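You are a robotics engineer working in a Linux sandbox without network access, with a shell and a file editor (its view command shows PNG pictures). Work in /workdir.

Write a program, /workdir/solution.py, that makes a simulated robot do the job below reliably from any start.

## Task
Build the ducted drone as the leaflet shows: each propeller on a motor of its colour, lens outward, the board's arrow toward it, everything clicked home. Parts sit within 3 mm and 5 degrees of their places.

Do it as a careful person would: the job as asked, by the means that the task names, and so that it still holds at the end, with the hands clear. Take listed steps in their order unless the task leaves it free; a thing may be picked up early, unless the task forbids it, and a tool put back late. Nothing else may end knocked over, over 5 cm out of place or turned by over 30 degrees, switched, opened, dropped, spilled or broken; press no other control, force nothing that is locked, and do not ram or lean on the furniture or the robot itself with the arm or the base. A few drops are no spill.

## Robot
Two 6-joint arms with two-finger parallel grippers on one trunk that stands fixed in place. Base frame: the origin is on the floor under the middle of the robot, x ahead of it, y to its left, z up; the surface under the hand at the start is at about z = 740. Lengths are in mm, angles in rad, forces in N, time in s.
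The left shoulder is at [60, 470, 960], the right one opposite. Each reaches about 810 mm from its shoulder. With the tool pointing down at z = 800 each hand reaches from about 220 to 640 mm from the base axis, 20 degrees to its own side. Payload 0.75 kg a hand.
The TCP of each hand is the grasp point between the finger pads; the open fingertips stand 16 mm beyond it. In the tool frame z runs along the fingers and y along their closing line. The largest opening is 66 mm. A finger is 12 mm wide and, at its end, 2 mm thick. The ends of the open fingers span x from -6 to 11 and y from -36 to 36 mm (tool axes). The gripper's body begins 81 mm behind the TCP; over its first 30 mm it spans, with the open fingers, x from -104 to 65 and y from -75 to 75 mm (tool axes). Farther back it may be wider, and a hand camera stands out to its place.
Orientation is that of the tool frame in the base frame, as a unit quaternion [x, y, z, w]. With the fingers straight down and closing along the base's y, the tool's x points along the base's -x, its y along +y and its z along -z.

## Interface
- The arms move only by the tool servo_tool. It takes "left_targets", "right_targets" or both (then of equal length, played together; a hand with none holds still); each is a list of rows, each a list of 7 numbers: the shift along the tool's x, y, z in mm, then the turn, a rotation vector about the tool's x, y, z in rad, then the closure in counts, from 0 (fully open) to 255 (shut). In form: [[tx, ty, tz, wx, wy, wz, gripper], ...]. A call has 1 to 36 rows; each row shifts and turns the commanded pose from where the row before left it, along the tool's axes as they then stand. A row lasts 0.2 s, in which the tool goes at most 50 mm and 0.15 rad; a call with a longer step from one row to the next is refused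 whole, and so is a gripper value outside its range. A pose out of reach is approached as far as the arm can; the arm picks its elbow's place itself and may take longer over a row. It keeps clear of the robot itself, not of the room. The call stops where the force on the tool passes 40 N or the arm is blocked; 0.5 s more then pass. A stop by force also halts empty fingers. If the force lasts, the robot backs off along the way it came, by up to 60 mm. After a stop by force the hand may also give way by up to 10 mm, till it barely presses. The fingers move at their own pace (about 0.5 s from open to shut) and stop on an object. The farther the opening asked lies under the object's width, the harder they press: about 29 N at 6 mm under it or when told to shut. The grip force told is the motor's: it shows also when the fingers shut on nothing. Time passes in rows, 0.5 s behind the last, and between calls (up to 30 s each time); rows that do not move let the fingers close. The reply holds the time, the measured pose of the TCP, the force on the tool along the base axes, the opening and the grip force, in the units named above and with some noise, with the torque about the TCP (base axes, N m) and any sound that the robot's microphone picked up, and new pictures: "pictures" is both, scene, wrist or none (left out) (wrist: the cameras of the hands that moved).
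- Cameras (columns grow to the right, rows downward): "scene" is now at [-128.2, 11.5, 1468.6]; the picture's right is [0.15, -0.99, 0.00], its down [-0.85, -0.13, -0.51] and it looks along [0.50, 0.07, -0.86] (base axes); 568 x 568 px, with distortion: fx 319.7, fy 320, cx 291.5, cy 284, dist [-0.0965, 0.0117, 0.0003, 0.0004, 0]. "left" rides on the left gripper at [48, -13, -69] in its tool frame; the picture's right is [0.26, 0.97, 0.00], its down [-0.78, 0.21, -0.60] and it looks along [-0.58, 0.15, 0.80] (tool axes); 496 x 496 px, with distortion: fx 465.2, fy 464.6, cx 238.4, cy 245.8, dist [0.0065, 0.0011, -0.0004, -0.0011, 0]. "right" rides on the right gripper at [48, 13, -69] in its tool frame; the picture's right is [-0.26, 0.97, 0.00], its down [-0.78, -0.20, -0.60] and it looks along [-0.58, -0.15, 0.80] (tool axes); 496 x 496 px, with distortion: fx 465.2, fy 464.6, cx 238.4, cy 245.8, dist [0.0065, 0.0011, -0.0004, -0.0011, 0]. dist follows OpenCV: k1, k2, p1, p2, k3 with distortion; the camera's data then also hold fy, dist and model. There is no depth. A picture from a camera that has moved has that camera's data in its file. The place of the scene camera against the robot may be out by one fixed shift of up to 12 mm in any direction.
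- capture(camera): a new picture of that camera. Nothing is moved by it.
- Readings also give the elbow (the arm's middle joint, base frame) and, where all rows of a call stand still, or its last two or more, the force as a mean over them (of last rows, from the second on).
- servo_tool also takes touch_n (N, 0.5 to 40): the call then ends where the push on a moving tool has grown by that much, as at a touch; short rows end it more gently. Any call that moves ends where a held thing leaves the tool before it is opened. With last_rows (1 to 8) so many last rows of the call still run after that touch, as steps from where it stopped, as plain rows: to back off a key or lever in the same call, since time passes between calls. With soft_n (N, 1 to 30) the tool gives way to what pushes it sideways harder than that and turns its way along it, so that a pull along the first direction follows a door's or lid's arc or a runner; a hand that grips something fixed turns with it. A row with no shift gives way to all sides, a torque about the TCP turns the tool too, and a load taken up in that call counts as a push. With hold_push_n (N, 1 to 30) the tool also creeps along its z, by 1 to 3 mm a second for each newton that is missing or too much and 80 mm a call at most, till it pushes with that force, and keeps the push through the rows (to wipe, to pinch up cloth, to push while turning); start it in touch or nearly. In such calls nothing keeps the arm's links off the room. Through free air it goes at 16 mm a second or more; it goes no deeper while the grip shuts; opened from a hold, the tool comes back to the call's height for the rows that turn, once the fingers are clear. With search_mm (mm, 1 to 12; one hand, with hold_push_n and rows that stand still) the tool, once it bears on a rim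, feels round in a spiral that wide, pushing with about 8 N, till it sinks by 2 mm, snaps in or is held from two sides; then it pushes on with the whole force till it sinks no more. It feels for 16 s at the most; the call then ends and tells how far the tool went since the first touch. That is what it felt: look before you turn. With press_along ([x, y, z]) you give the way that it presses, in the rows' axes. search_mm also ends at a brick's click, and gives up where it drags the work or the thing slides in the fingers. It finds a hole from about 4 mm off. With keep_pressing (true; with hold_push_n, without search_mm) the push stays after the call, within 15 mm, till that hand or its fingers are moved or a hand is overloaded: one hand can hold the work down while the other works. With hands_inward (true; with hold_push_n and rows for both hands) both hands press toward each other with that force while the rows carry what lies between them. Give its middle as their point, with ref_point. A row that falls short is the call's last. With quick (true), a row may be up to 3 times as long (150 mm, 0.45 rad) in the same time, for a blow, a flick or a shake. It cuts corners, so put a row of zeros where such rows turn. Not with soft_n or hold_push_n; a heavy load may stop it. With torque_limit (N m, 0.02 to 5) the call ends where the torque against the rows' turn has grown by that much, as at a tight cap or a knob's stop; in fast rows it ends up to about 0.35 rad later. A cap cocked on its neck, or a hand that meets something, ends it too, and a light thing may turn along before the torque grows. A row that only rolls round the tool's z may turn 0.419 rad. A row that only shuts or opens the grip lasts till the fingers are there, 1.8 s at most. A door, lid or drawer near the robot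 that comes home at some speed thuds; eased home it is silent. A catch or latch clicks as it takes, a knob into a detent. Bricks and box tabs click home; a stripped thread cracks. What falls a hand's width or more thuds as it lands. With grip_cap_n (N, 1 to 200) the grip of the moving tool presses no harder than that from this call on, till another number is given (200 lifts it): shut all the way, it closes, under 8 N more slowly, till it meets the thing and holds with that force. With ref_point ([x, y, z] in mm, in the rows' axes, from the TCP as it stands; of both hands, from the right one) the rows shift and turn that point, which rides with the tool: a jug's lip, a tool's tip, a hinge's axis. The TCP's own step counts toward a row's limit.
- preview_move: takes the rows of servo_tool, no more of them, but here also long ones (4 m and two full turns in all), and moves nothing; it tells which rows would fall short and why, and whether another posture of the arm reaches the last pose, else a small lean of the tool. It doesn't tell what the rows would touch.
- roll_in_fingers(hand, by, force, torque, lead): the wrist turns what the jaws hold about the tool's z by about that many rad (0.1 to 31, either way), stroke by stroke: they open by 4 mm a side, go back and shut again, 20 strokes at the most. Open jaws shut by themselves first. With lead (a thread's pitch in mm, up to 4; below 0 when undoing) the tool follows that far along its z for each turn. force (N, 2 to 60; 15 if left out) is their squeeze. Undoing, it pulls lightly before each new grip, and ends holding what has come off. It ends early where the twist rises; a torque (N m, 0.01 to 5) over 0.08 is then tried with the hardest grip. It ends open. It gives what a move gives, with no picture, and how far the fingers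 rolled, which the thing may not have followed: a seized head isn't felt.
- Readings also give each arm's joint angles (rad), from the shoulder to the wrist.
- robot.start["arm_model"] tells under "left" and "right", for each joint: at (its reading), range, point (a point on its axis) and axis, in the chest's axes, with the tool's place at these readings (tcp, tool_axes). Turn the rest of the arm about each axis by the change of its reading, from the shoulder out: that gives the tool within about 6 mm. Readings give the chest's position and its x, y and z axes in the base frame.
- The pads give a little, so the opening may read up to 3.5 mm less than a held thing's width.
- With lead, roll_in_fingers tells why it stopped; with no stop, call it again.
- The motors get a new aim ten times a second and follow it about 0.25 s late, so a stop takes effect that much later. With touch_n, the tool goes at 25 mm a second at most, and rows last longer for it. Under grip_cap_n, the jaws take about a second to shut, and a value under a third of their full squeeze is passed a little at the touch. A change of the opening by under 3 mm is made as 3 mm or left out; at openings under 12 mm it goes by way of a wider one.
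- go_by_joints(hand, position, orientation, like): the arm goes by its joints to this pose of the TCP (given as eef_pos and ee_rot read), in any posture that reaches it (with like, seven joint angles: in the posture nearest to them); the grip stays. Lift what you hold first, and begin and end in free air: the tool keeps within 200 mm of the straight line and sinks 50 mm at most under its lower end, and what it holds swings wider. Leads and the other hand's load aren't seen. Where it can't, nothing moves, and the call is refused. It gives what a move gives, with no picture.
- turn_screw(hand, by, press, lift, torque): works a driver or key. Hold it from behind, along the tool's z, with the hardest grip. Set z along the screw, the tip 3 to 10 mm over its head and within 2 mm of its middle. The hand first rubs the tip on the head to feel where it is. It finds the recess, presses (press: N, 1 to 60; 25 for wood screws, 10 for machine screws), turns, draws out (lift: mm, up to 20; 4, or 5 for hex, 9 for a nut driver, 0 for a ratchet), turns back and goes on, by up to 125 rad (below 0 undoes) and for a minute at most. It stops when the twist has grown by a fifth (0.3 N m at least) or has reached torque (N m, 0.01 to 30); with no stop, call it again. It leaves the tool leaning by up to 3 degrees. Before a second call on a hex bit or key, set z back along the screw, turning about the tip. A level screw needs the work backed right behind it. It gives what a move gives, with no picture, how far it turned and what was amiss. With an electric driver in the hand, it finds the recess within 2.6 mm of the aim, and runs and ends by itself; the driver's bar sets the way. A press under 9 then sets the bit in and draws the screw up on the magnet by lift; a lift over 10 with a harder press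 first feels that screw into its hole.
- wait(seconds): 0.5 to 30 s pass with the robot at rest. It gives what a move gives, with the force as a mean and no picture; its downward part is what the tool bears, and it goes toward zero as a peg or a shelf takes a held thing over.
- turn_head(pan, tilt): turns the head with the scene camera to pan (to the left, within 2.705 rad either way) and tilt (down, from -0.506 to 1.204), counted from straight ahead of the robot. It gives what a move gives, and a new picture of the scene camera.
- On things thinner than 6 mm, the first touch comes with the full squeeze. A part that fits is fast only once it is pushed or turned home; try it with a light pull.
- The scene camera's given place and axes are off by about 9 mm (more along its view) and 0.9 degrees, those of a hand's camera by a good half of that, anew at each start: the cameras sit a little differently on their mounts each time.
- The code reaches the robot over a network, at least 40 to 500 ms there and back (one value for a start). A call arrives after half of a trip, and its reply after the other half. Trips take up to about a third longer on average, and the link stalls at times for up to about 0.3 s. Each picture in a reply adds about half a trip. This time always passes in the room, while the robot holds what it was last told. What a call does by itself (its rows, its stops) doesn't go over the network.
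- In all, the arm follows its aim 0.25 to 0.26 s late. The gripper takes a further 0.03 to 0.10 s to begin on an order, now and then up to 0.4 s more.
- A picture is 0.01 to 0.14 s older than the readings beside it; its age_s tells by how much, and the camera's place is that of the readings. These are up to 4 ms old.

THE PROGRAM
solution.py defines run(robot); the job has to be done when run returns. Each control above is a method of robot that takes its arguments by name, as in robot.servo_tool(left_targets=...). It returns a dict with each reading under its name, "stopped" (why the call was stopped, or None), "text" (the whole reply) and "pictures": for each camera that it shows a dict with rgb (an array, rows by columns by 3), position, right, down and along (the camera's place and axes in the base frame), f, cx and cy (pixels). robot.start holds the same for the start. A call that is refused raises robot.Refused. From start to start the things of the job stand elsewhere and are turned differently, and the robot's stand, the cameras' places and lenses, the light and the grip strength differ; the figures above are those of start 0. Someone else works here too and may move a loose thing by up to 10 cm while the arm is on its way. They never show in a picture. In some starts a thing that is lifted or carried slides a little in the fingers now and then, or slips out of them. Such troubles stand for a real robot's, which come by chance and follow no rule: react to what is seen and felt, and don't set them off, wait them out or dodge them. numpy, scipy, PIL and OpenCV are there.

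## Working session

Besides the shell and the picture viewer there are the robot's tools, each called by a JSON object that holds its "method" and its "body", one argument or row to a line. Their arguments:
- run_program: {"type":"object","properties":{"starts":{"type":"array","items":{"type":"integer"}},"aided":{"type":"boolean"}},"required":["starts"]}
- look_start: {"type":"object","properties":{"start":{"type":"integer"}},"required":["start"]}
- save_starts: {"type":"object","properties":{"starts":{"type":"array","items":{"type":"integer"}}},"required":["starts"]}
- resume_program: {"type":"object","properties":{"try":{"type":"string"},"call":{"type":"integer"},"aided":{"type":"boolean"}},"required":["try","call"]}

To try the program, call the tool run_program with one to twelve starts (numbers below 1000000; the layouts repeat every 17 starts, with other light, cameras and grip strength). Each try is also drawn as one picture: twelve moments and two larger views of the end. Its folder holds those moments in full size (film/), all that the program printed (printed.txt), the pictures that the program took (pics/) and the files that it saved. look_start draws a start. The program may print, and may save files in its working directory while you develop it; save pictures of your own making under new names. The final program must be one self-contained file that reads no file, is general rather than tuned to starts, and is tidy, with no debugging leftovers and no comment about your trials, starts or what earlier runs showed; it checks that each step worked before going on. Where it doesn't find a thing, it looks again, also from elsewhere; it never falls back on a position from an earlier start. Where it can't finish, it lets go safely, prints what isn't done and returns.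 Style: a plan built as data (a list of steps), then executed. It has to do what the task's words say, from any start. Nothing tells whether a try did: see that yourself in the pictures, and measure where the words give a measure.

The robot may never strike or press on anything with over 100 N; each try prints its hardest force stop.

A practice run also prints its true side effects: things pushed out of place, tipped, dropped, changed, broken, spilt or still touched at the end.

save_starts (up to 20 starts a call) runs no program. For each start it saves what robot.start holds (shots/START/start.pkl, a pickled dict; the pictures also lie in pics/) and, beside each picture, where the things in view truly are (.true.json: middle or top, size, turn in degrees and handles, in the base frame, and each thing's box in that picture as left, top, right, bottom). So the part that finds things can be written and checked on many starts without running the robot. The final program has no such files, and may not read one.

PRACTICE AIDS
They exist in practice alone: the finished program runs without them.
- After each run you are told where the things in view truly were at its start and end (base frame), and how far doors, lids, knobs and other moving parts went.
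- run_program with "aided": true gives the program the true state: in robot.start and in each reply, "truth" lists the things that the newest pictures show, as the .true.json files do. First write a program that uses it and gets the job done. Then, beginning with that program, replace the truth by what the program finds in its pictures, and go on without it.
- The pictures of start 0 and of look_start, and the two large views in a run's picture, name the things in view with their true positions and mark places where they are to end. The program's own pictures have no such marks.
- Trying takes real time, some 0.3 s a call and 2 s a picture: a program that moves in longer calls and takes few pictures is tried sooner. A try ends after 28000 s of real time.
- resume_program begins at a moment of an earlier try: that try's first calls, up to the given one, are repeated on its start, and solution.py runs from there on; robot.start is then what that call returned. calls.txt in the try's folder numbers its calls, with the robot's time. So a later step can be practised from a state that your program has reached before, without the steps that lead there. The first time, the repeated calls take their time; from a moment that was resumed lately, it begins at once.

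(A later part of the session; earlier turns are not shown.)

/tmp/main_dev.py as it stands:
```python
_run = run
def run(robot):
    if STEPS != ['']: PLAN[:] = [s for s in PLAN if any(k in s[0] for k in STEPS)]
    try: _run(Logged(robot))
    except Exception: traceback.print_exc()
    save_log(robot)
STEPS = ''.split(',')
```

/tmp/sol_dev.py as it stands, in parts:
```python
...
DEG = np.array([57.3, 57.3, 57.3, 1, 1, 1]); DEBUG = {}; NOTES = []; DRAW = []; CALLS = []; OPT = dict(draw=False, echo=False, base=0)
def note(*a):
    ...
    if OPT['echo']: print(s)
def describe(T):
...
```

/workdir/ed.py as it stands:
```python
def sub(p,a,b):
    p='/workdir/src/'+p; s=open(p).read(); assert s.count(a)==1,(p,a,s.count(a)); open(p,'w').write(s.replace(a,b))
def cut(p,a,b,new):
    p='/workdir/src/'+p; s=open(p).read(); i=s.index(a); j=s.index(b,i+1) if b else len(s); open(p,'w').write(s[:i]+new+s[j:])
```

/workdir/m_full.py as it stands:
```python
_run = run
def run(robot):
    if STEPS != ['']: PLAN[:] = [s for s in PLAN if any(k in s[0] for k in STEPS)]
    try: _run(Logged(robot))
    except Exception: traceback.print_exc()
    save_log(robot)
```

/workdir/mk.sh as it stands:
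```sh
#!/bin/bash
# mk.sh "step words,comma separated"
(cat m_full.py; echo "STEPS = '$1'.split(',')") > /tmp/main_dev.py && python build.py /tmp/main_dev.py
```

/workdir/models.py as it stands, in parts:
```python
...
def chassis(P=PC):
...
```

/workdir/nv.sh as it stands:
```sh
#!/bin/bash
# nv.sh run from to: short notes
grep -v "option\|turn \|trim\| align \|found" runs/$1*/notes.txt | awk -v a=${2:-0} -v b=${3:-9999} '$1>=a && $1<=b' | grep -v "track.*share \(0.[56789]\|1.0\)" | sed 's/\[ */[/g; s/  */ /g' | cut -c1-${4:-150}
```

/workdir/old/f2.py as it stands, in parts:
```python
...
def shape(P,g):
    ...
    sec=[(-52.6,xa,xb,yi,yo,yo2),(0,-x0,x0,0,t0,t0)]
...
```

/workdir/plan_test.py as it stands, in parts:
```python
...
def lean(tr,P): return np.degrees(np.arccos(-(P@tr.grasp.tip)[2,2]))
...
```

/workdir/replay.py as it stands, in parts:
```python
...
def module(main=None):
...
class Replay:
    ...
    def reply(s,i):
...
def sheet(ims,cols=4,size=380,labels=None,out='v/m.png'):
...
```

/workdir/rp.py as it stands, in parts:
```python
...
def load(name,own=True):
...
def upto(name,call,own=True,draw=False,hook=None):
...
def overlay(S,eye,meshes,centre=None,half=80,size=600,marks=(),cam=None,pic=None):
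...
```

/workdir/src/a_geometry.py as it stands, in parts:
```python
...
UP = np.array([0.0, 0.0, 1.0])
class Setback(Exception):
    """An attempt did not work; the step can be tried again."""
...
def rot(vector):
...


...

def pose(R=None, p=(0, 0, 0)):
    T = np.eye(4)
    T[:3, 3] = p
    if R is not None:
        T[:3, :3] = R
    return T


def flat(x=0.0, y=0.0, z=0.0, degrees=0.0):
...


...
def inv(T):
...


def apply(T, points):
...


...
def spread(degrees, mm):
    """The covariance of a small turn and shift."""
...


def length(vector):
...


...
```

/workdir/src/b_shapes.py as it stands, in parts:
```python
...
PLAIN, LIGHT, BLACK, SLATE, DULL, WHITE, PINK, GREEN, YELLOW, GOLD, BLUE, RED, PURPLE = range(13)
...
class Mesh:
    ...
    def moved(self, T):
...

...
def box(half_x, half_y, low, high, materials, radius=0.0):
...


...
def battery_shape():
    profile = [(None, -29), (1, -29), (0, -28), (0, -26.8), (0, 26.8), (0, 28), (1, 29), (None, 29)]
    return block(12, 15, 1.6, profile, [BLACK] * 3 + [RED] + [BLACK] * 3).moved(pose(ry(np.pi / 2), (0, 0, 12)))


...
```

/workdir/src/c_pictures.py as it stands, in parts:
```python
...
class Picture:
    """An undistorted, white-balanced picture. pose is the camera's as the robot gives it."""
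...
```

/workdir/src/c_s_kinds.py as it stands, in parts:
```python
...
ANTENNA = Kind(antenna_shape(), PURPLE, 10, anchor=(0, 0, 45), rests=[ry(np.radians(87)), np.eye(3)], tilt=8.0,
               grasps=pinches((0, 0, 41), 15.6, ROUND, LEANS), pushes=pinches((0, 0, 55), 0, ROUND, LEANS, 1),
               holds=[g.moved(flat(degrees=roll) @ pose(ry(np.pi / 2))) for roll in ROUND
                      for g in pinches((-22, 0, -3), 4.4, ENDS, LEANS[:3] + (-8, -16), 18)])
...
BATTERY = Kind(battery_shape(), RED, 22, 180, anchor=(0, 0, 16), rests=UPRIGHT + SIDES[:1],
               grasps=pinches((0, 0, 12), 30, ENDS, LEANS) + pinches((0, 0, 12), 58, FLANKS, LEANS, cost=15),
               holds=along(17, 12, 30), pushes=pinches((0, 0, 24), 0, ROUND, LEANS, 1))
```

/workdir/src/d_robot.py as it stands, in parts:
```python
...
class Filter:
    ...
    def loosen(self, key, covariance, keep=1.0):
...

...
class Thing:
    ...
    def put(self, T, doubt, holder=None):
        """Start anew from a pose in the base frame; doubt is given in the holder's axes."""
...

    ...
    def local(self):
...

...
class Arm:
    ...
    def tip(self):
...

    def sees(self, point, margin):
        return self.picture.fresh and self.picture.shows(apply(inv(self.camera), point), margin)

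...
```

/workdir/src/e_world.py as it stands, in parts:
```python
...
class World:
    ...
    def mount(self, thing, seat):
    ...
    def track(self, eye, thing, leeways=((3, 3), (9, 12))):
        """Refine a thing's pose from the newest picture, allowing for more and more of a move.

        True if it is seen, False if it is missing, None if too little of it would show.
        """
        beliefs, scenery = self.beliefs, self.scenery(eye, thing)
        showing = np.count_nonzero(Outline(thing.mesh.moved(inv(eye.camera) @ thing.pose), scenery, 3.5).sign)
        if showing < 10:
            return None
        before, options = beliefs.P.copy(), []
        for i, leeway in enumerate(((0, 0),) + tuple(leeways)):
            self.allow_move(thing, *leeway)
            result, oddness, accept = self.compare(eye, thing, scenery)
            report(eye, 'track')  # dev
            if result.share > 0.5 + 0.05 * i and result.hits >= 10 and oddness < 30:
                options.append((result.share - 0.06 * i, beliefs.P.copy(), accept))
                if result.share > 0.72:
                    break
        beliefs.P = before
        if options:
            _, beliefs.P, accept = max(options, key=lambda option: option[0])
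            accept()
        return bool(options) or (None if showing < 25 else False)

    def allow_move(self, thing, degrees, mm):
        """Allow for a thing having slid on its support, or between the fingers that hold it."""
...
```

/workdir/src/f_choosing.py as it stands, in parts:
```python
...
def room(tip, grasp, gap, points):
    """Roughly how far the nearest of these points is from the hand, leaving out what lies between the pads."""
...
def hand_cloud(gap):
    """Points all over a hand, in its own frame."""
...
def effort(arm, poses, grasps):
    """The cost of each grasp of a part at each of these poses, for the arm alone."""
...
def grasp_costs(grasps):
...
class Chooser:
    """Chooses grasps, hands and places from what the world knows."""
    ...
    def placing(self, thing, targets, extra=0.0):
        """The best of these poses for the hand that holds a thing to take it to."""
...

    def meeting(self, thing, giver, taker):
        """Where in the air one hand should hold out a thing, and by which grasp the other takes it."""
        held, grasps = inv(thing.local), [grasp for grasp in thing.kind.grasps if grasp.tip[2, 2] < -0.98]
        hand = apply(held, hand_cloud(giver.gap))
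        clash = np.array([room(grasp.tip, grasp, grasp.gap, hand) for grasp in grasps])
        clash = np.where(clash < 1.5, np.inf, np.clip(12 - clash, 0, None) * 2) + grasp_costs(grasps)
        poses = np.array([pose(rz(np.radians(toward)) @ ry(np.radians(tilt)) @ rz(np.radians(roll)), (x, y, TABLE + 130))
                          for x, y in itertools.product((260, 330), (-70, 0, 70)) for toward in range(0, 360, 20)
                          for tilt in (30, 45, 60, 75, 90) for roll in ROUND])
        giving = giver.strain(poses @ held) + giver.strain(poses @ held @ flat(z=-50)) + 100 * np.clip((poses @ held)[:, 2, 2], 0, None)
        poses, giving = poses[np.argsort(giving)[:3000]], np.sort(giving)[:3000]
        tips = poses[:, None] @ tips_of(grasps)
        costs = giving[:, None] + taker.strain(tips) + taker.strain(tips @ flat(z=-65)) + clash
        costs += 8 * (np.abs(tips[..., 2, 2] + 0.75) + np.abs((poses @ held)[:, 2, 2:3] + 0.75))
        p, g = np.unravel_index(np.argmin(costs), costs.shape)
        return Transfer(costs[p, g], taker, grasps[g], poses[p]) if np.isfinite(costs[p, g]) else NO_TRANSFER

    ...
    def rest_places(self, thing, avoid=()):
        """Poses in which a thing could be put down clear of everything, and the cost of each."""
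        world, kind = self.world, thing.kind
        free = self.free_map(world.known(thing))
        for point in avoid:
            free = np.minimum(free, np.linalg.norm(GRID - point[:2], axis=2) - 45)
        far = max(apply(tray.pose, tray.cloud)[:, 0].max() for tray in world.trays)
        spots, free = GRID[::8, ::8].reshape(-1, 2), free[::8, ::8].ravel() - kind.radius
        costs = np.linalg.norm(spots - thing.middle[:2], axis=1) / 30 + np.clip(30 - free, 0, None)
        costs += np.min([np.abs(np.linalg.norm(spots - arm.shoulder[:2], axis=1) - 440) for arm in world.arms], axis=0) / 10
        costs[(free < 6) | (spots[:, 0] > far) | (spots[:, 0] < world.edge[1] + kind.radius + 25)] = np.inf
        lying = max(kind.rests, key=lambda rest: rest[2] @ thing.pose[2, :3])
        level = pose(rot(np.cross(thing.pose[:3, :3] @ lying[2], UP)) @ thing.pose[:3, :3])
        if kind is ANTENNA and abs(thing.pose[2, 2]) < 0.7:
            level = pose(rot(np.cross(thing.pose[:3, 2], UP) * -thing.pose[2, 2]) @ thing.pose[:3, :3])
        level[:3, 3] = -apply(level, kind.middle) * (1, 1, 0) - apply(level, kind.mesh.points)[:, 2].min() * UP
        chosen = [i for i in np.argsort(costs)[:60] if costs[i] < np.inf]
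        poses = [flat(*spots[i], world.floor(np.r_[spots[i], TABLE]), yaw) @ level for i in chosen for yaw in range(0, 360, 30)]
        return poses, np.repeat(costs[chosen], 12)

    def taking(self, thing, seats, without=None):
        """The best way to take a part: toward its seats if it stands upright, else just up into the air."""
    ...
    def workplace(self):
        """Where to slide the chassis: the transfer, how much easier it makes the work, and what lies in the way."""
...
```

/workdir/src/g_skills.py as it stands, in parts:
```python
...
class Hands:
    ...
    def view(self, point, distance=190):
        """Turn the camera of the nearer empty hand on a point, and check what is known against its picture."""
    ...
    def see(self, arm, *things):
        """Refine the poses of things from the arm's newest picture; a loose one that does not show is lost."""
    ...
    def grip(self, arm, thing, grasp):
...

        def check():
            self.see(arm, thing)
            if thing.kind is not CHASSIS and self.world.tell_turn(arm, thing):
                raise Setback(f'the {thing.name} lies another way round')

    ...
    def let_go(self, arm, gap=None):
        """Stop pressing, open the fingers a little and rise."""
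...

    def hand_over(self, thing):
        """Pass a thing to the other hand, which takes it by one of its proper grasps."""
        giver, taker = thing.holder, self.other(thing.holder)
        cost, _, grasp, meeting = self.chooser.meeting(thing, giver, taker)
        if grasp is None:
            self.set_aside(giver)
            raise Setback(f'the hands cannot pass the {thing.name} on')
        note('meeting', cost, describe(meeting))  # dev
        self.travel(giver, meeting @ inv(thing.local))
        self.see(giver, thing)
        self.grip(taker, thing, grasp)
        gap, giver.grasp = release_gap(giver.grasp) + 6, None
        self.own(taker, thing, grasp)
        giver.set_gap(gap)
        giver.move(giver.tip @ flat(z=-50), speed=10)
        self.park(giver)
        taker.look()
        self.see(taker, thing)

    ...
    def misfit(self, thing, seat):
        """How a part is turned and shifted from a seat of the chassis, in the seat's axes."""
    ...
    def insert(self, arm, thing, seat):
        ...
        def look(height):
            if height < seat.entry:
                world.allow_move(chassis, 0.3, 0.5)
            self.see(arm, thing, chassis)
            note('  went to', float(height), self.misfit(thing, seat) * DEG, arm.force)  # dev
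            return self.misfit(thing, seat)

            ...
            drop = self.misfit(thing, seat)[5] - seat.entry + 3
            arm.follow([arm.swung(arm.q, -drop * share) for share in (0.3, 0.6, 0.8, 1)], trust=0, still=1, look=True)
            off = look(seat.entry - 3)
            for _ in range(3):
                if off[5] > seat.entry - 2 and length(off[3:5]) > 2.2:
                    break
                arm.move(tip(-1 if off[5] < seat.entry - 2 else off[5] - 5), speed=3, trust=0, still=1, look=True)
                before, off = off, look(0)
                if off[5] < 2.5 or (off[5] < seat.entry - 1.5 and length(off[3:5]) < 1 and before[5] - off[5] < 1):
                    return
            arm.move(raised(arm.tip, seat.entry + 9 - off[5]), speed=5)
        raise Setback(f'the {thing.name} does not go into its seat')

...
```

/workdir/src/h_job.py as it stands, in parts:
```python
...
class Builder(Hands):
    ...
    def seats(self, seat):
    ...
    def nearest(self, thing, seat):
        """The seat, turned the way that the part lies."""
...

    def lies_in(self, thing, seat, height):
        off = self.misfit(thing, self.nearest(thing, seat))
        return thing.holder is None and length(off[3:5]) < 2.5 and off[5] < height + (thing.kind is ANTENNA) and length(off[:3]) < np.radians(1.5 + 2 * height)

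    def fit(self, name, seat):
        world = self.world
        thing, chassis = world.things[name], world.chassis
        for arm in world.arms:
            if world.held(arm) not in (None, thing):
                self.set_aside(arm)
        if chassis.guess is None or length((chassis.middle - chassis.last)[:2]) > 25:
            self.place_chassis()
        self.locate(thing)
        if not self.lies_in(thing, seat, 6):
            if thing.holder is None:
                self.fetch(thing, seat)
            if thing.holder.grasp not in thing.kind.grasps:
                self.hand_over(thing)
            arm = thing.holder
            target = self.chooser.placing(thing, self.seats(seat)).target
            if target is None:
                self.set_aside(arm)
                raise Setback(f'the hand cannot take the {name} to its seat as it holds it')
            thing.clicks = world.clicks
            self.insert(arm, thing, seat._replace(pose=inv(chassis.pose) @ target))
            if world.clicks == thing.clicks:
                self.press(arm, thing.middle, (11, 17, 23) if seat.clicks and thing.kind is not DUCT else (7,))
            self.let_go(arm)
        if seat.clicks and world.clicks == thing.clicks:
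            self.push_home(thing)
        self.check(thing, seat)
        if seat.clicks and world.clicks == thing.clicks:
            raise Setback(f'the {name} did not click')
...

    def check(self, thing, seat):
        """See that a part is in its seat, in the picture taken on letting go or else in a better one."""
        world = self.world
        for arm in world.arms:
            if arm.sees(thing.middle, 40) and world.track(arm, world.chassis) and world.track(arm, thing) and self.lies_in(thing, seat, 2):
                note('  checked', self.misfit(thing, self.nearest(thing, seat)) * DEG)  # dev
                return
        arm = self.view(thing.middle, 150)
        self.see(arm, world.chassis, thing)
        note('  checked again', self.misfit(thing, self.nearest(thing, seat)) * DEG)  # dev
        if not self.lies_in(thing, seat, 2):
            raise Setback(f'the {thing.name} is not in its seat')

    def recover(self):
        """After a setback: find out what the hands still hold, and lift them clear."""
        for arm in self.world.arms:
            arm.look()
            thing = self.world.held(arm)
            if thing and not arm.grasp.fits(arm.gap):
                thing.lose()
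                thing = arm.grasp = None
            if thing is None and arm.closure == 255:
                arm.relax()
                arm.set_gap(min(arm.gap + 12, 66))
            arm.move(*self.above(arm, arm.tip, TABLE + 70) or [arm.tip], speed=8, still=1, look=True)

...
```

View /workdir/v/m.png

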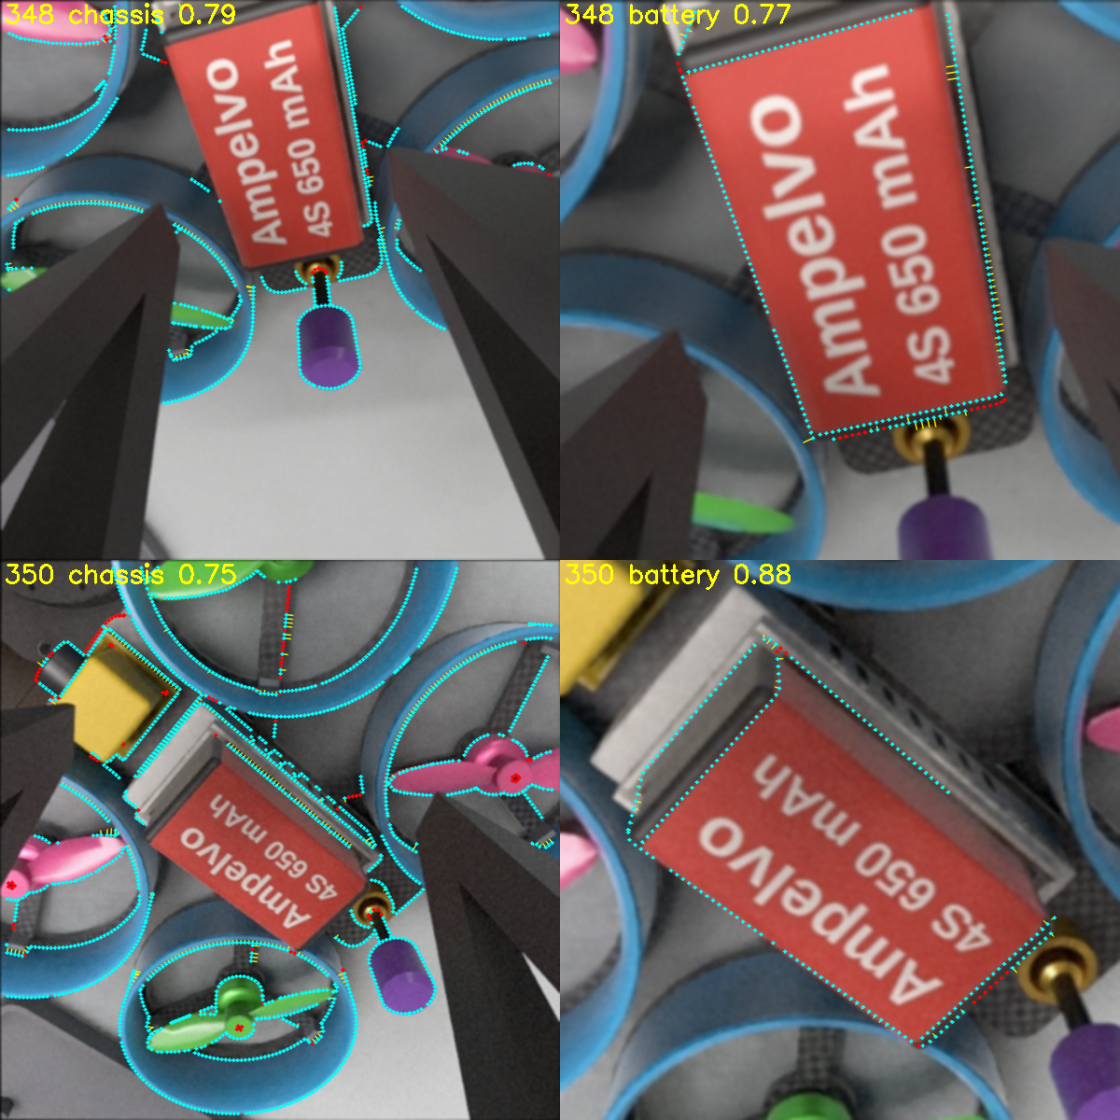

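```bash
cd /workdir; cat > shares.py <<'E'
import sys,glob,re,collections,numpy as np
best=collections.defaultdict(dict)
for r in sys.argv[1:]:
  for f in glob.glob('runs/%s*/notes.txt'%r):
    for l in open(f):
        m=re.match(r'\s*(\d+)\s+track (\w+) (.*?) share ([\d.]+) hits (\d+)',l)
        if m and int(m[5])>=25:
            k=re.sub(r' \d$','',m[3]); best[k][f,m[1]]=max(best[k].get((f,m[1]),0),float(m[4]))
for k,v in best.items(): print('%-16s n %4d'%(k,len(v)),np.round(np.percentile(list(v.values()),[0,2,10,50,90]),2))
E
python shares.py 011
cat > t11.py <<'E'
import rp,replay,pickle,numpy as np
snaps={}
def hook(S,i):
    if i in (333,334,337,348,350):
        w=S.OPT['b'].world; arm=w.left if i==350 else w.right
        snaps[i]=(arm.picture.rgb,arm.picture.K,arm.camera,w.chassis.pose,w.things['battery'].pose)
S,b=rp.upto('011_start0',351,hook=hook)
pickle.dump(snaps,open('/tmp/snaps.pkl','wb'))
E
python t11.py
```

```text
right fingers    n   64 [0.82 0.92 0.94 0.98 1.  ]
left fingers     n   18 [0.7  0.75 0.88 0.95 0.97]
parts tray       n   34 [0.6  0.64 0.77 0.86 0.98]
chassis          n  175 [0.63 0.66 0.7  0.86 0.94]
battery          n   30 [0.67 0.67 0.68 0.88 1.  ]
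flight board     n   44 [0.95 0.95 0.97 0.98 1.  ]
nose camera      n   42 [0.62 0.64 0.74 0.8  0.97]
antenna          n   51 [0.73 0.74 0.79 0.92 0.98]
pink propeller   n   37 [0.65 0.66 0.69 0.8  0.93]
green propeller  n   31 [0.68 0.69 0.71 0.79 0.91]
canopy           n   45 [0.27 0.29 0.84 0.98 1.  ]
duct             n   46 [0.7  0.73 0.76 0.9  1.  ]
350 Setback on the way to fit the battery: the battery is not in its seat
```

```bash
cd /workdir; cat > t12.py <<'E'
import rp,replay,pickle,numpy as np,types
S=replay.module(); snaps=pickle.load(open('/tmp/snaps.pkl','rb')); ims=[]
for i,(rgb,K,cam,C,B) in snaps.items():
    p=S.Picture.__new__(S.Picture); p.rgb=rgb; p.K=K; p.focal,p.centre=K[[0,1],[0,1]],K[:2,2]; p.size=np.array(rgb.shape[1::-1])
    if i>=348: B=C@S.flat(z=S.POCKET)
    if i==334: continue
    ims.append(rp.overlay(S,None,[S.BATTERY.mesh.moved(B),S.box(26.8,15,24,24.01,0).moved(B)],S.apply(B,(0,0,12)),130 if i!=337 else 200,700,cam=cam,pic=p))
replay.sheet(ims,2,700)
E
python t12.py
```

```text
(no output)
```

View /workdir/v/m.png

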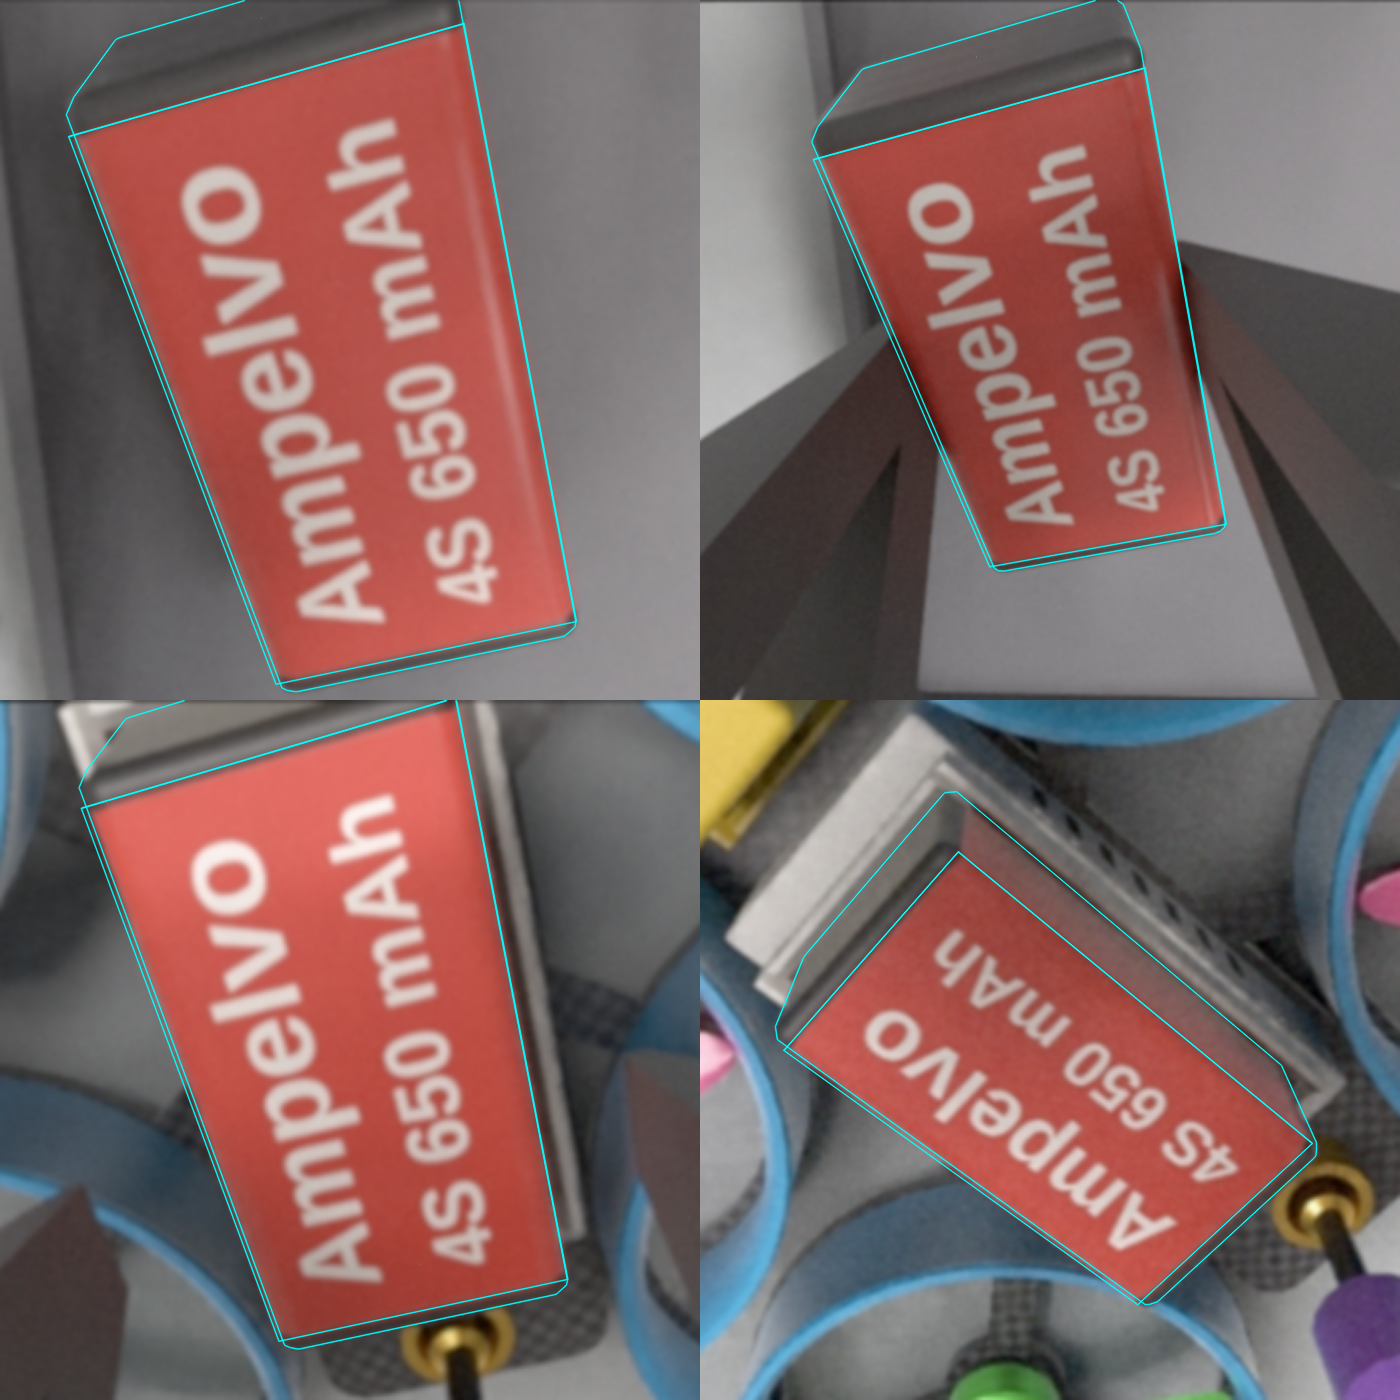

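```bash
cd /workdir; grep -v "option\|turn \|trim" runs/011_start7/notes.txt | awk '$1>=80 && $1<=91' | grep -v fingers | sed 's/\[ */[/g; s/  */ /g' | cut -c1-150;  grep  "antenna" runs/011_start15/notes.txt | grep "found\|track" | awk '$1<=126' | sed 's/\[ */[/g; s/  */ /g' | cut -c1-150 | tail -12; python - <<'E'
import replay,numpy as np
ims=[];lab=[]
for n,cs in (('011_start7',(81,82,83,84,90,91)),('011_start15',(116,117,124))):
    R=replay.Replay(n)
    for c in cs:
        for k,p in R.reply(c-1)['pictures'].items(): ims.append((255*(p['rgb']/255)**0.7).astype(np.uint8)); lab.append('%s %d %s'%(n[9:],c,k))
replay.sheet(ims,3,400,lab)
E
```

```text
 81 track right canopy share 0.97 hits 295 odd 0.1 blur 0/0 [0.08 -0.06 0.05 -0. 0. -0.02] (404.8 12.5 764.7) yaw -89.6 tilt 0.7
 81 track right chassis share 0.93 hits 211 odd 0.5 blur 0/0 [0.07 0.03 0. 0.31 0.07 -0.02] (402.6 11.5 740.4) yaw 90.3 tilt 0.1
 81 align [0.21 0.32 -0.17 -0.87 0.65 0.02]
 83 track right canopy share 0.97 hits 308 odd 0.1 blur 0/0 [0.05 -0.02 0.05 -0.01 -0. 0.04] (403.8 13.6 764.8) yaw -89.6 tilt 0.6
 83 track right chassis share 0.93 hits 197 odd 0.6 blur 0/0 [0.08 0.02 -0.03 0.13 0.19 -0.02] (402.8 11.5 740.5) yaw 90.3 tilt 0.1
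 83 align [-0.1 -0.02 -0.15 0.37 -0.46 0.02]
 84 track right canopy share 0.95 hits 332 odd 0.0 blur 0/0 [0.01 0. 0.04 0.01 0.02 0. ] (401.9 10.5 753.6) yaw -89.5 tilt 0.4
 84 track right chassis share 0.90 hits 218 odd 63.4 blur 3/1 [0.6 0. 0.13 0.59 -3.14 -0.34] (401.5 9.3 738.1) yaw 90.2 tilt 0.6
 84 track right chassis share 0.88 hits 218 odd 41.2 blur 15/27 [0.62 -0.04 0.12 0.62 -3.13 -0.42] (401.5 9.2 738.1) yaw 90.2 tilt 0.6
 84 track right chassis share 0.89 hits 220 odd 37.8 blur 62/121 [0.62 -0.03 0.12 0.61 -3.13 -0.41] (401.5 9.2 738.1) yaw 90.2 tilt 0.7
 84 SETBACK the chassis is not where it was 
 90 found head chassis share 0.96 hits 40 odd 0.1 blur 0/0 [0.29 -0.25 -0.07 0.08 -0.01 -2.93] (397.4 11.7 742.4) yaw 90.8 tilt 0.3
 90 workplace (400.0 0.0 740.0) yaw 90.8 tilt 0.0 left cost 37 from 40 free 12
 91 track right canopy share 0.31 hits 124 odd 43.6 blur 0/0 [-1.26 0.11 0.21 -0.22 -0.87 -0.2 ] (400.3 10.7 784.7) yaw -89.2 tilt 1.5
 91 track right canopy share 0.97 hits 218 odd 3.9 blur 9/15 [0.68 -0.34 -0.31 -0.21 -2.25 1.87] (400.4 11.0 782.4) yaw -89.1 tilt 0.7
 91 track right chassis share 0.97 hits 228 odd 2.2 blur 14/21 [0.11 -0.32 0.31 -3.87 1.87 0.47] (403.2 12.1 740.9) yaw 90.4 tilt 0.2
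 91 went to 39.00 [0.35 -0.51 0.57 1.15 -2.89 34.48] [1.2 0.9 2.3]
 13 found right antenna share 1.00 hits 86 odd 0.7 blur 21/5 [-2.95 -0.08 -0.11 0.08 -0.26 -3.5 ] (479.9 -297.6 755.3) yaw -168.9 tilt 89.9
 15 track right antenna share 0.97 hits 63 odd 0.8 blur 0/0 [0.34 0.21 0.32 0.43 0.18 -1.79] (480.0 -297.1 756.8) yaw -169.3 tilt 89.4
 86 track right antenna share 0.94 hits 72 odd 7.7 blur 0/0 [0.16 -1.27 -1.41 -0.97 -0.74 -2.18] (476.1 -300.6 757.3) yaw -168.9 tilt 89.4
116 track right antenna share 0.00 hits 0 odd 0.0 blur 5/1 [0. -0. -0. 0. 0. -0.] (477.8 -299.7 755.6) yaw -169.3 tilt 89.3
116 track right antenna share 0.00 hits 0 odd 0.0 blur 16/3 [0. -0. 0. -0. 0. -0.] (477.8 -299.7 755.6) yaw -169.3 tilt 89.3
116 track right antenna share 0.92 hits 89 odd 4.4 blur 51/21 [1.66 1.31 0.72 22.1 -6.4 -11.88] (467.8 -276.0 754.0) yaw -169.7 tilt 88.1
117 track right antenna share 0.00 hits 0 odd 0.0 blur 6/1 [-0. -0. -0. -0. -0. -0.] (468.0 -276.2 754.0) yaw -169.7 tilt 88.1
117 track right antenna share 0.00 hits 0 odd 0.0 blur 20/15 [0. 0. -0. 0. -0. -0.] (468.0 -276.2 754.0) yaw -169.7 tilt 88.1
117 track right antenna share 0.00 hits 0 odd 0.0 blur 66/45 [0. 0. -0. -0. -0. -0.] (468.0 -276.2 754.0) yaw -169.7 tilt 88.1
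124 found right antenna share 0.98 hits 90 odd 0.6 blur 19/5 [-1.49 -4.74 -2.19 0.11 -0.05 -1.81] (448.6 -239.8 753.9) yaw 178.9 tilt 90.0
125 track right antenna share 0.92 hits 129 odd 1.0 blur 6/1 [-0.78 -1.11 -1.01 -1.3 0.44 -0.08] (448.6 -241.2 753.7) yaw 178.8 tilt 90.3
126 track right antenna share 0.93 hits 160 odd 1.9 blur 4/1 [1.04 0.82 1. -0.05 0.48 -1.35] (448.3 -240.5 754.7) yaw 178.9 tilt 89.5
```

View /workdir/v/m.png

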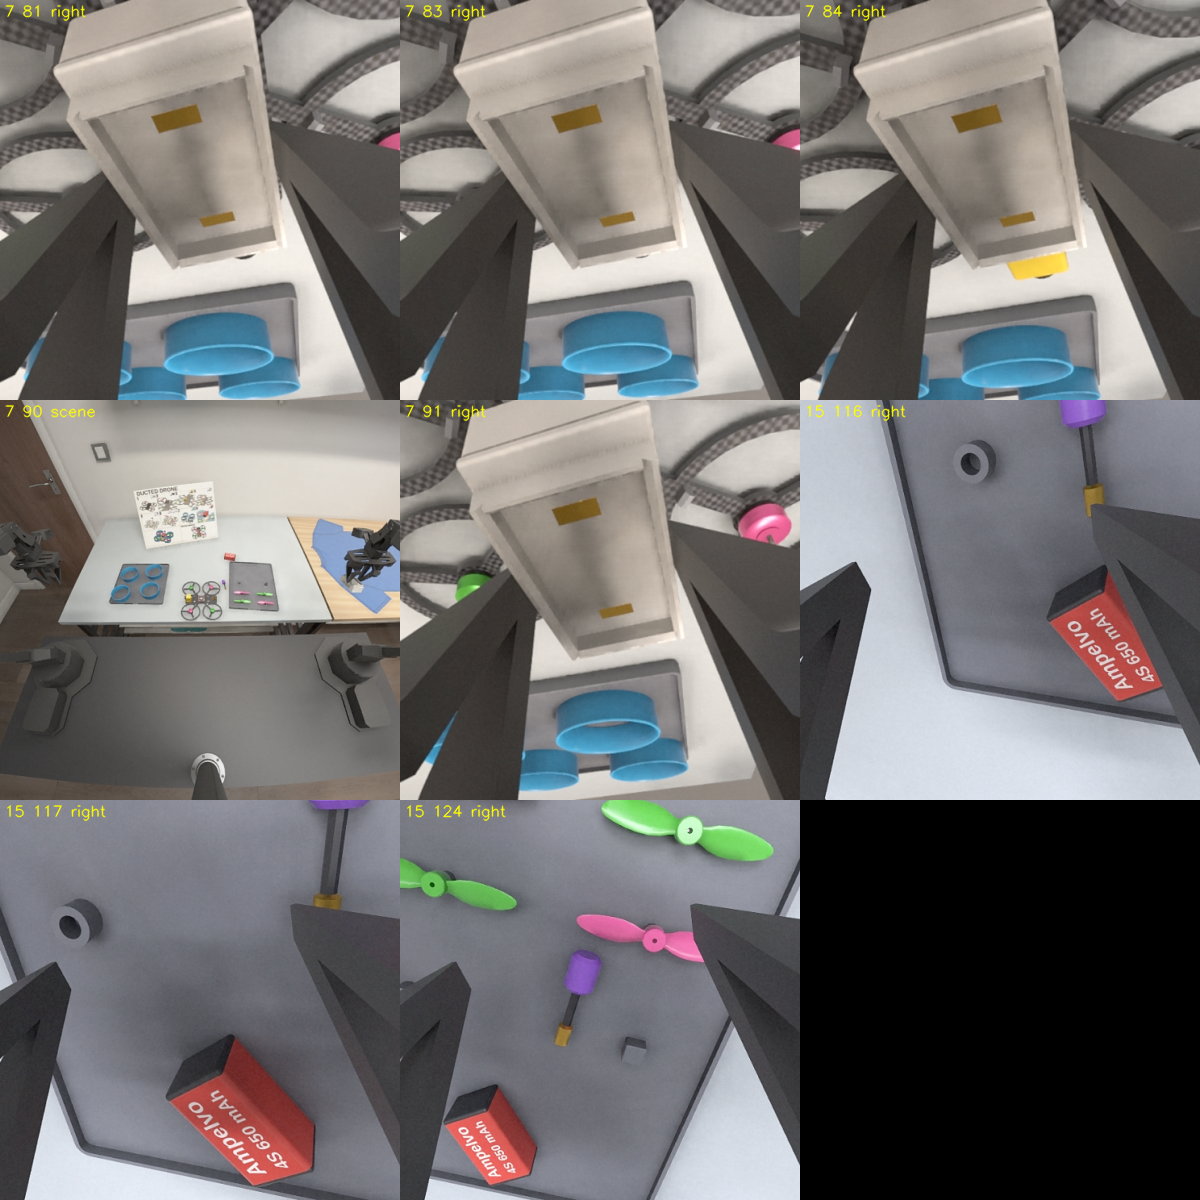

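```bash
cd /workdir; ./nv.sh 011_start0 86 125 110 | grep -v "track"; ./nv.sh 011_start0 276 303 110 | grep -v "track"
```

```text
 86 grip antenna gap 14.60 off [0.28 0.29 -0.28 0.09 -0.51 -1.51]
 91 went to 37.00 [0.17 0.06 -0.47 -0.58 2.4 34.21] [0.4 0.1 2.6]
 92 went to 17.00 [-0.16 -0.82 -0.04 2.51 -1.72 16.22] [0.6 -1. 1.8]
 95 went to 6.00 [0.18 -0.07 0.18 -0.8 0.1 7.8 ] [-0.1 1.3 3.9]
 96 went to 0.00 [0.28 -4.55 0.33 2.57 -0.24 3.89] [-4.2 8.5 1.9]
 97 went to 0.00 [0.24 -1.02 -0.38 2.4 0.39 3.94] [-5.3 7.4 5.9]
 98 went to 0.00 [-0.05 -0.6 -0. 2.52 0.18 4. ] [-6.3 9.3 4.6]
100 went to 17.00 [-0.04 3.7 -0.34 0.73 2. 15.1 ] [8.4 -11.8 0.7]
119 went to 6.00 [-0.36 3.25 -0.31 -0.79 0.03 4.68] [-5.4 9.1 0. ]
120 went to 0.00 [0.11 -0.06 -0.29 0.36 0.35 2.41] [5.4 -9. 0.8]
121 pressed 11 [372.76 31.35 791.09] [-0.4 2.4 14.4] 14.60
122 TEXT heard: snap
122 pressed 17 [372.2 32.3 790.04] [4.1 -5. 21.9] 14.60
125 checked [0.15 -0.62 0. -0.4 -0.07 1.81]
125 STEP fit pink propeller 1 time 295
125 taking pink propeller 1 1.11 right
276 grip duct 3 gap 2.40 off [0.25 0.07 0.08 -0.26 -0.6 -1.17]
279 went to 48.00 [0.21 0.13 0.21 -1.6 0.23 43.18] [0.3 -1.6 1.1]
280 went to 28.00 [0.3 -0.45 -0.29 2.33 0.4 26.27] [0.4 -1.6 1.7]
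288 went to 17.00 [0.11 0.49 -0.22 -0.84 0.1 15.84] [-3.3 6.9 1.3]
289 went to 0.00 [0.09 0.35 -0.28 0.22 -0.2 0.44] [0.1 -0.1 4.8]
290 pressed 7 [326.03 -12.28 761.68] [-0.7 0.2 12.8] 2.70
299 pressed 11 [362.17 -32.7 760.78] [1.2 2. 17.4] 64.90
300 TEXT heard: snap
300 pressed 17 [361.81 -33.01 759.39] [4.1 4.9 21.6] 64.60
303 checked [0.34 0.63 -0. -0.15 0.04 -0.21]
303 STEP fit duct 4 time 753
303 taking duct 4 0.78 left
```

```bash
cd /workdir; python - <<'E'
from ed import *
sub('b_shapes.py','[BLACK] * 3 + [RED] + [BLACK] * 3','[PLAIN] * 3 + [RED] + [PLAIN] * 3')
sub('a_geometry.py','''def pose(R=None''','''def righting(direction):
    """The shortest turn that makes a direction point up."""
    axis = np.cross(direction, UP) + (1e-9, 0, 0)
    return rot(axis / length(axis) * np.arctan2(length(axis), direction[2]))


def pose(R=None''')
cut('f_choosing.py','''        lying = max(kind.rests''','''        level[:3, 3] =''','''        up = -thing.local[2, :3] if thing.holder else thing.pose[2, :3]
        rolls = kind is ANTENNA and abs(up[2]) < 0.7
        level = pose(righting(up * (1, 1, 0) if rolls else max(kind.rests, key=lambda rest: rest[2] @ up)[2]))
''')
sub('f_choosing.py','''    def meeting(self, thing, giver, taker):
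        """Where in the air one hand should hold out a thing, and by which grasp the other takes it."""
        held, grasps = inv(thing.local), [grasp for grasp in thing.kind.grasps if grasp.tip[2, 2] < -0.98]
        hand = apply(held, hand_cloud(giver.gap))
        clash = np.array([room(grasp.tip, grasp, grasp.gap, hand) for grasp in grasps])
        clash = np.where(clash < 1.5, np.inf, np.clip(12 - clash, 0, None) * 2) + grasp_costs(grasps)
''','''    def meeting(self, thing, giver, taker, seats):
        """Where in the air one hand should hold out a part, and by which grasp the other takes it on to a seat."""
        held, grasps = inv(thing.local), thing.kind.grasps
        hand = apply(held, hand_cloud(giver.gap))
        clash = np.array([room(grasp.tip, grasp, grasp.gap, hand) for grasp in grasps])
        clash = np.where(clash < 1.5, np.inf, np.clip(12 - clash, 0, None) * 2) + grasp_costs(grasps)
        clash += effort(taker, seats, grasps).min(0)
        grasps, clash = [grasps[i] for i in np.argsort(clash)[:60]], np.sort(clash)[:60]
''')
sub('g_skills.py','''    def hand_over(self, thing):
        """Pass a thing to the other hand, which takes it by one of its proper grasps."""''','''    def hand_over(self, thing, seats):
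        """Pass a part to the other hand, which takes it by one of its proper grasps."""''')
sub('g_skills.py','self.chooser.meeting(thing, giver, taker)','self.chooser.meeting(thing, giver, taker, seats)')
sub('h_job.py','self.hand_over(thing)','self.hand_over(thing, self.seats(seat))')
sub('e_world.py','''            self.allow_move(thing, *leeway)
            result,''','''            self.allow_move(thing, *leeway)
            if i and eye is not self.head and thing.holder is not eye:
                eye.allow_flex()
            result,''')
sub('d_robot.py','''    def sees(self, point, margin):''','''    def allow_flex(self):
        """Allow for the arm giving under a load where its readings do not show it."""
        self.beliefs.loosen(self.side + ' drift', spread(0.25, 1.0))

    def sees(self, point, margin):''')
sub('g_skills.py','''                world.allow_move(chassis, 0.3, 0.5)
''','''                world.allow_move(chassis, 0.3, 0.5)
                arm.allow_flex()
''')
sub('g_skills.py','''                if off[5] < 2.5 or (off[5] < seat.entry - 1.5 and length(off[3:5]) < 1 and before[5] - off[5] < 1):
                    return
''','''                depth = seat.entry - off[5]
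                entered = depth > 1.5 and length(off[3:5]) < min(0.7 * depth, 3)
                if world.clicks > thing.clicks or (entered and (off[5] < 2.5 or before[5] - off[5] < 1)):
                    return
''')
cut('h_job.py','    def lies_in','    def fit(','''    def lies_in(self, thing, seat, height):
        """Whether a part lies in its seat, at most so high over its place."""
        off = self.misfit(thing, self.nearest(thing, seat))
        return thing.holder is None and length(off[3:5]) < 3 and off[5] < height and length(off[:3]) < np.radians(1.5 + 1.2 * height)

''')
cut('h_job.py','    def check(','    def recover','''    def check(self, thing, seat):
        """See that a part is in its seat, in the picture taken on letting go or else in a better one."""
        world, height = self.world, 3.5 if seat.clicks else 2
        for arm in world.arms:
            if (arm.sees(thing.middle, 40) and world.track(arm, world.chassis) and world.track(arm, thing)
                    and self.lies_in(thing, seat, height)):
                note('  checked', self.misfit(thing, self.nearest(thing, seat)) * DEG)  # dev
                return
        world.allow_move(thing, 1, 1)
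        self.see(self.view(thing.middle, 150), world.chassis, thing)
        note('  checked again', self.misfit(thing, self.nearest(thing, seat)) * DEG)  # dev
        if not self.lies_in(thing, seat, height):
            raise Setback(f'the {thing.name} is not in its seat')

''')
sub('h_job.py','''            if thing is None and arm.closure == 255:
''','''            if thing and thing.clicks is not None and self.world.clicks > thing.clicks:
                self.let_go(arm)
            if thing is None and arm.closure == 255:
''')
E
./mk.sh ""; cat t4.py | head -20
```

```text
from plan_test import *
for s in (0,3,9):
    w=world(s); c=S.Chooser(w); t=w.things['antenna']; t0=time.time()
    tr=c.transfer(t,t.kind.holds,[S.raised(t.pose,60)]); print(tr.cost,time.time()-t0)
    if tr.arm is None: continue
    t.put(tr.arm.tip@S.inv(tr.grasp.tip),S.spread(1,1),tr.arm); tr.arm.gap=4; t0=time.time()
    m=c.meeting(t,w.right,w.left); print(s,'head side',t.local[0,2],m.cost,S.describe(m.target),w.right.solve(m.target@S.inv(t.local)),w.left.solve(m.target@m.grasp.tip),time.time()-t0)
```

```bash
cd /workdir; python - <<'E'
from ed import *
sub('h_job.py','''        if not self.lies_in(thing, seat, 6):
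''','''        lies_in = self.lies_in(thing, seat, 6)
        if thing.clicks is None or not lies_in:
            thing.clicks = world.clicks
        if not lies_in:
''')
sub('h_job.py','''            thing.clicks = world.clicks
            self.insert''','''            self.insert''')
E
./mk.sh ""; cat > t4.py <<'E'
from plan_test import *
for s in range(17):
    w=world(s); c=S.Chooser(w); C=c.workplace()[0].target; w.chassis.put(C,S.spread(1,1))
    for n,T in ('nose camera',S.flat(57,0,7)),('canopy',S.flat(z=7)),('flight board',S.flat(z=7)): w.mount(w.things[n],T)
    t=w.things['antenna']; t0=time.time(); seats=C@np.array([S.flat(-56,0,7,d) for d in S.ROUND])
    tr=c.taking(t,seats); giver=tr.arm; taker=w.left if giver is w.right else w.right
    t.put(giver.tip@S.inv(tr.grasp.tip),S.spread(1,1),giver); giver.gap=4; giver.grasp=tr.grasp
    aside=c.placing(t,*c.rest_places(t)).cost
    m=c.meeting(t,giver,taker,seats)
    t.put(taker.tip@S.inv(m.grasp.tip),S.spread(1,1),taker); taker.grasp=m.grasp; p=c.placing(t,seats)
    print(s,giver.side,'aside %.0f meet %.0f'%(aside,m.cost),S.describe(m.target),'lean %.0f place %.0f aside %.0f'%(lean(m,np.eye(4)),p.cost,c.placing(t,*c.rest_places(t)).cost),'%.1fs'%(time.time()-t0))
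E
python t4.py
```

```text
0 right aside 9 meet 5 (330.0 70.0 870.0) yaw 80.0 tilt 75.0 lean 0 place 0 aside 12 0.5s
1 left aside 14 meet 12 (330.0 70.0 870.0) yaw -93.7 tilt 30.0 lean 24 place 0 aside 14 0.5s
2 right aside 5 meet 4 (330.0 -70.0 870.0) yaw 85.3 tilt 45.0 lean 0 place 0 aside 10 0.5s
3 right aside 11 meet 5 (330.0 70.0 870.0) yaw 60.0 tilt 60.0 lean 0 place 0 aside 1 0.5s
4 right aside 11 meet 4 (330.0 -70.0 870.0) yaw 100.8 tilt 45.0 lean 0 place 0 aside 17 0.5s
5 right aside 6 meet 10 (330.0 -70.0 870.0) yaw 113.7 tilt 30.0 lean 16 place 0 aside 16 0.5s
6 right aside 5 meet 13 (330.0 70.0 870.0) yaw 100.0 tilt 45.0 lean 16 place 0 aside 6 0.5s
7 right aside 9 meet 7 (260.0 -70.0 870.0) yaw 120.8 tilt 45.0 lean 16 place 0 aside 9 0.5s
8 right aside 4 meet 4 (330.0 -70.0 870.0) yaw 100.8 tilt 45.0 lean 0 place 0 aside 10 0.5s
9 right aside 6 meet 5 (330.0 -70.0 870.0) yaw 72.2 tilt 45.0 lean 0 place 2 aside 4 0.5s
10 right aside 6 meet 4 (330.0 -70.0 870.0) yaw 60.7 tilt 45.0 lean 0 place 0 aside 15 0.5s
11 right aside 10 meet 7 (260.0 -70.0 870.0) yaw 120.8 tilt 45.0 lean 16 place 0 aside 8 0.5s
12 right aside 7 meet 7 (260.0 -70.0 870.0) yaw 139.2 tilt 45.0 lean 16 place 0 aside 18 0.5s
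13 right aside 6 meet 4 (330.0 70.0 870.0) yaw 80.0 tilt 60.0 lean 0 place 0 aside 10 0.5s
14 right aside 7 meet 4 (330.0 -70.0 870.0) yaw 100.8 tilt 45.0 lean 0 place 0 aside 15 0.5s
15 right aside 7 meet 6 (330.0 -70.0 870.0) yaw 90.9 tilt 30.0 lean 8 place 1 aside 5 0.5s
16 right aside 10 meet 4 (330.0 -70.0 870.0) yaw 85.3 tilt 45.0 lean 0 place 0 aside 8 0.5s
```

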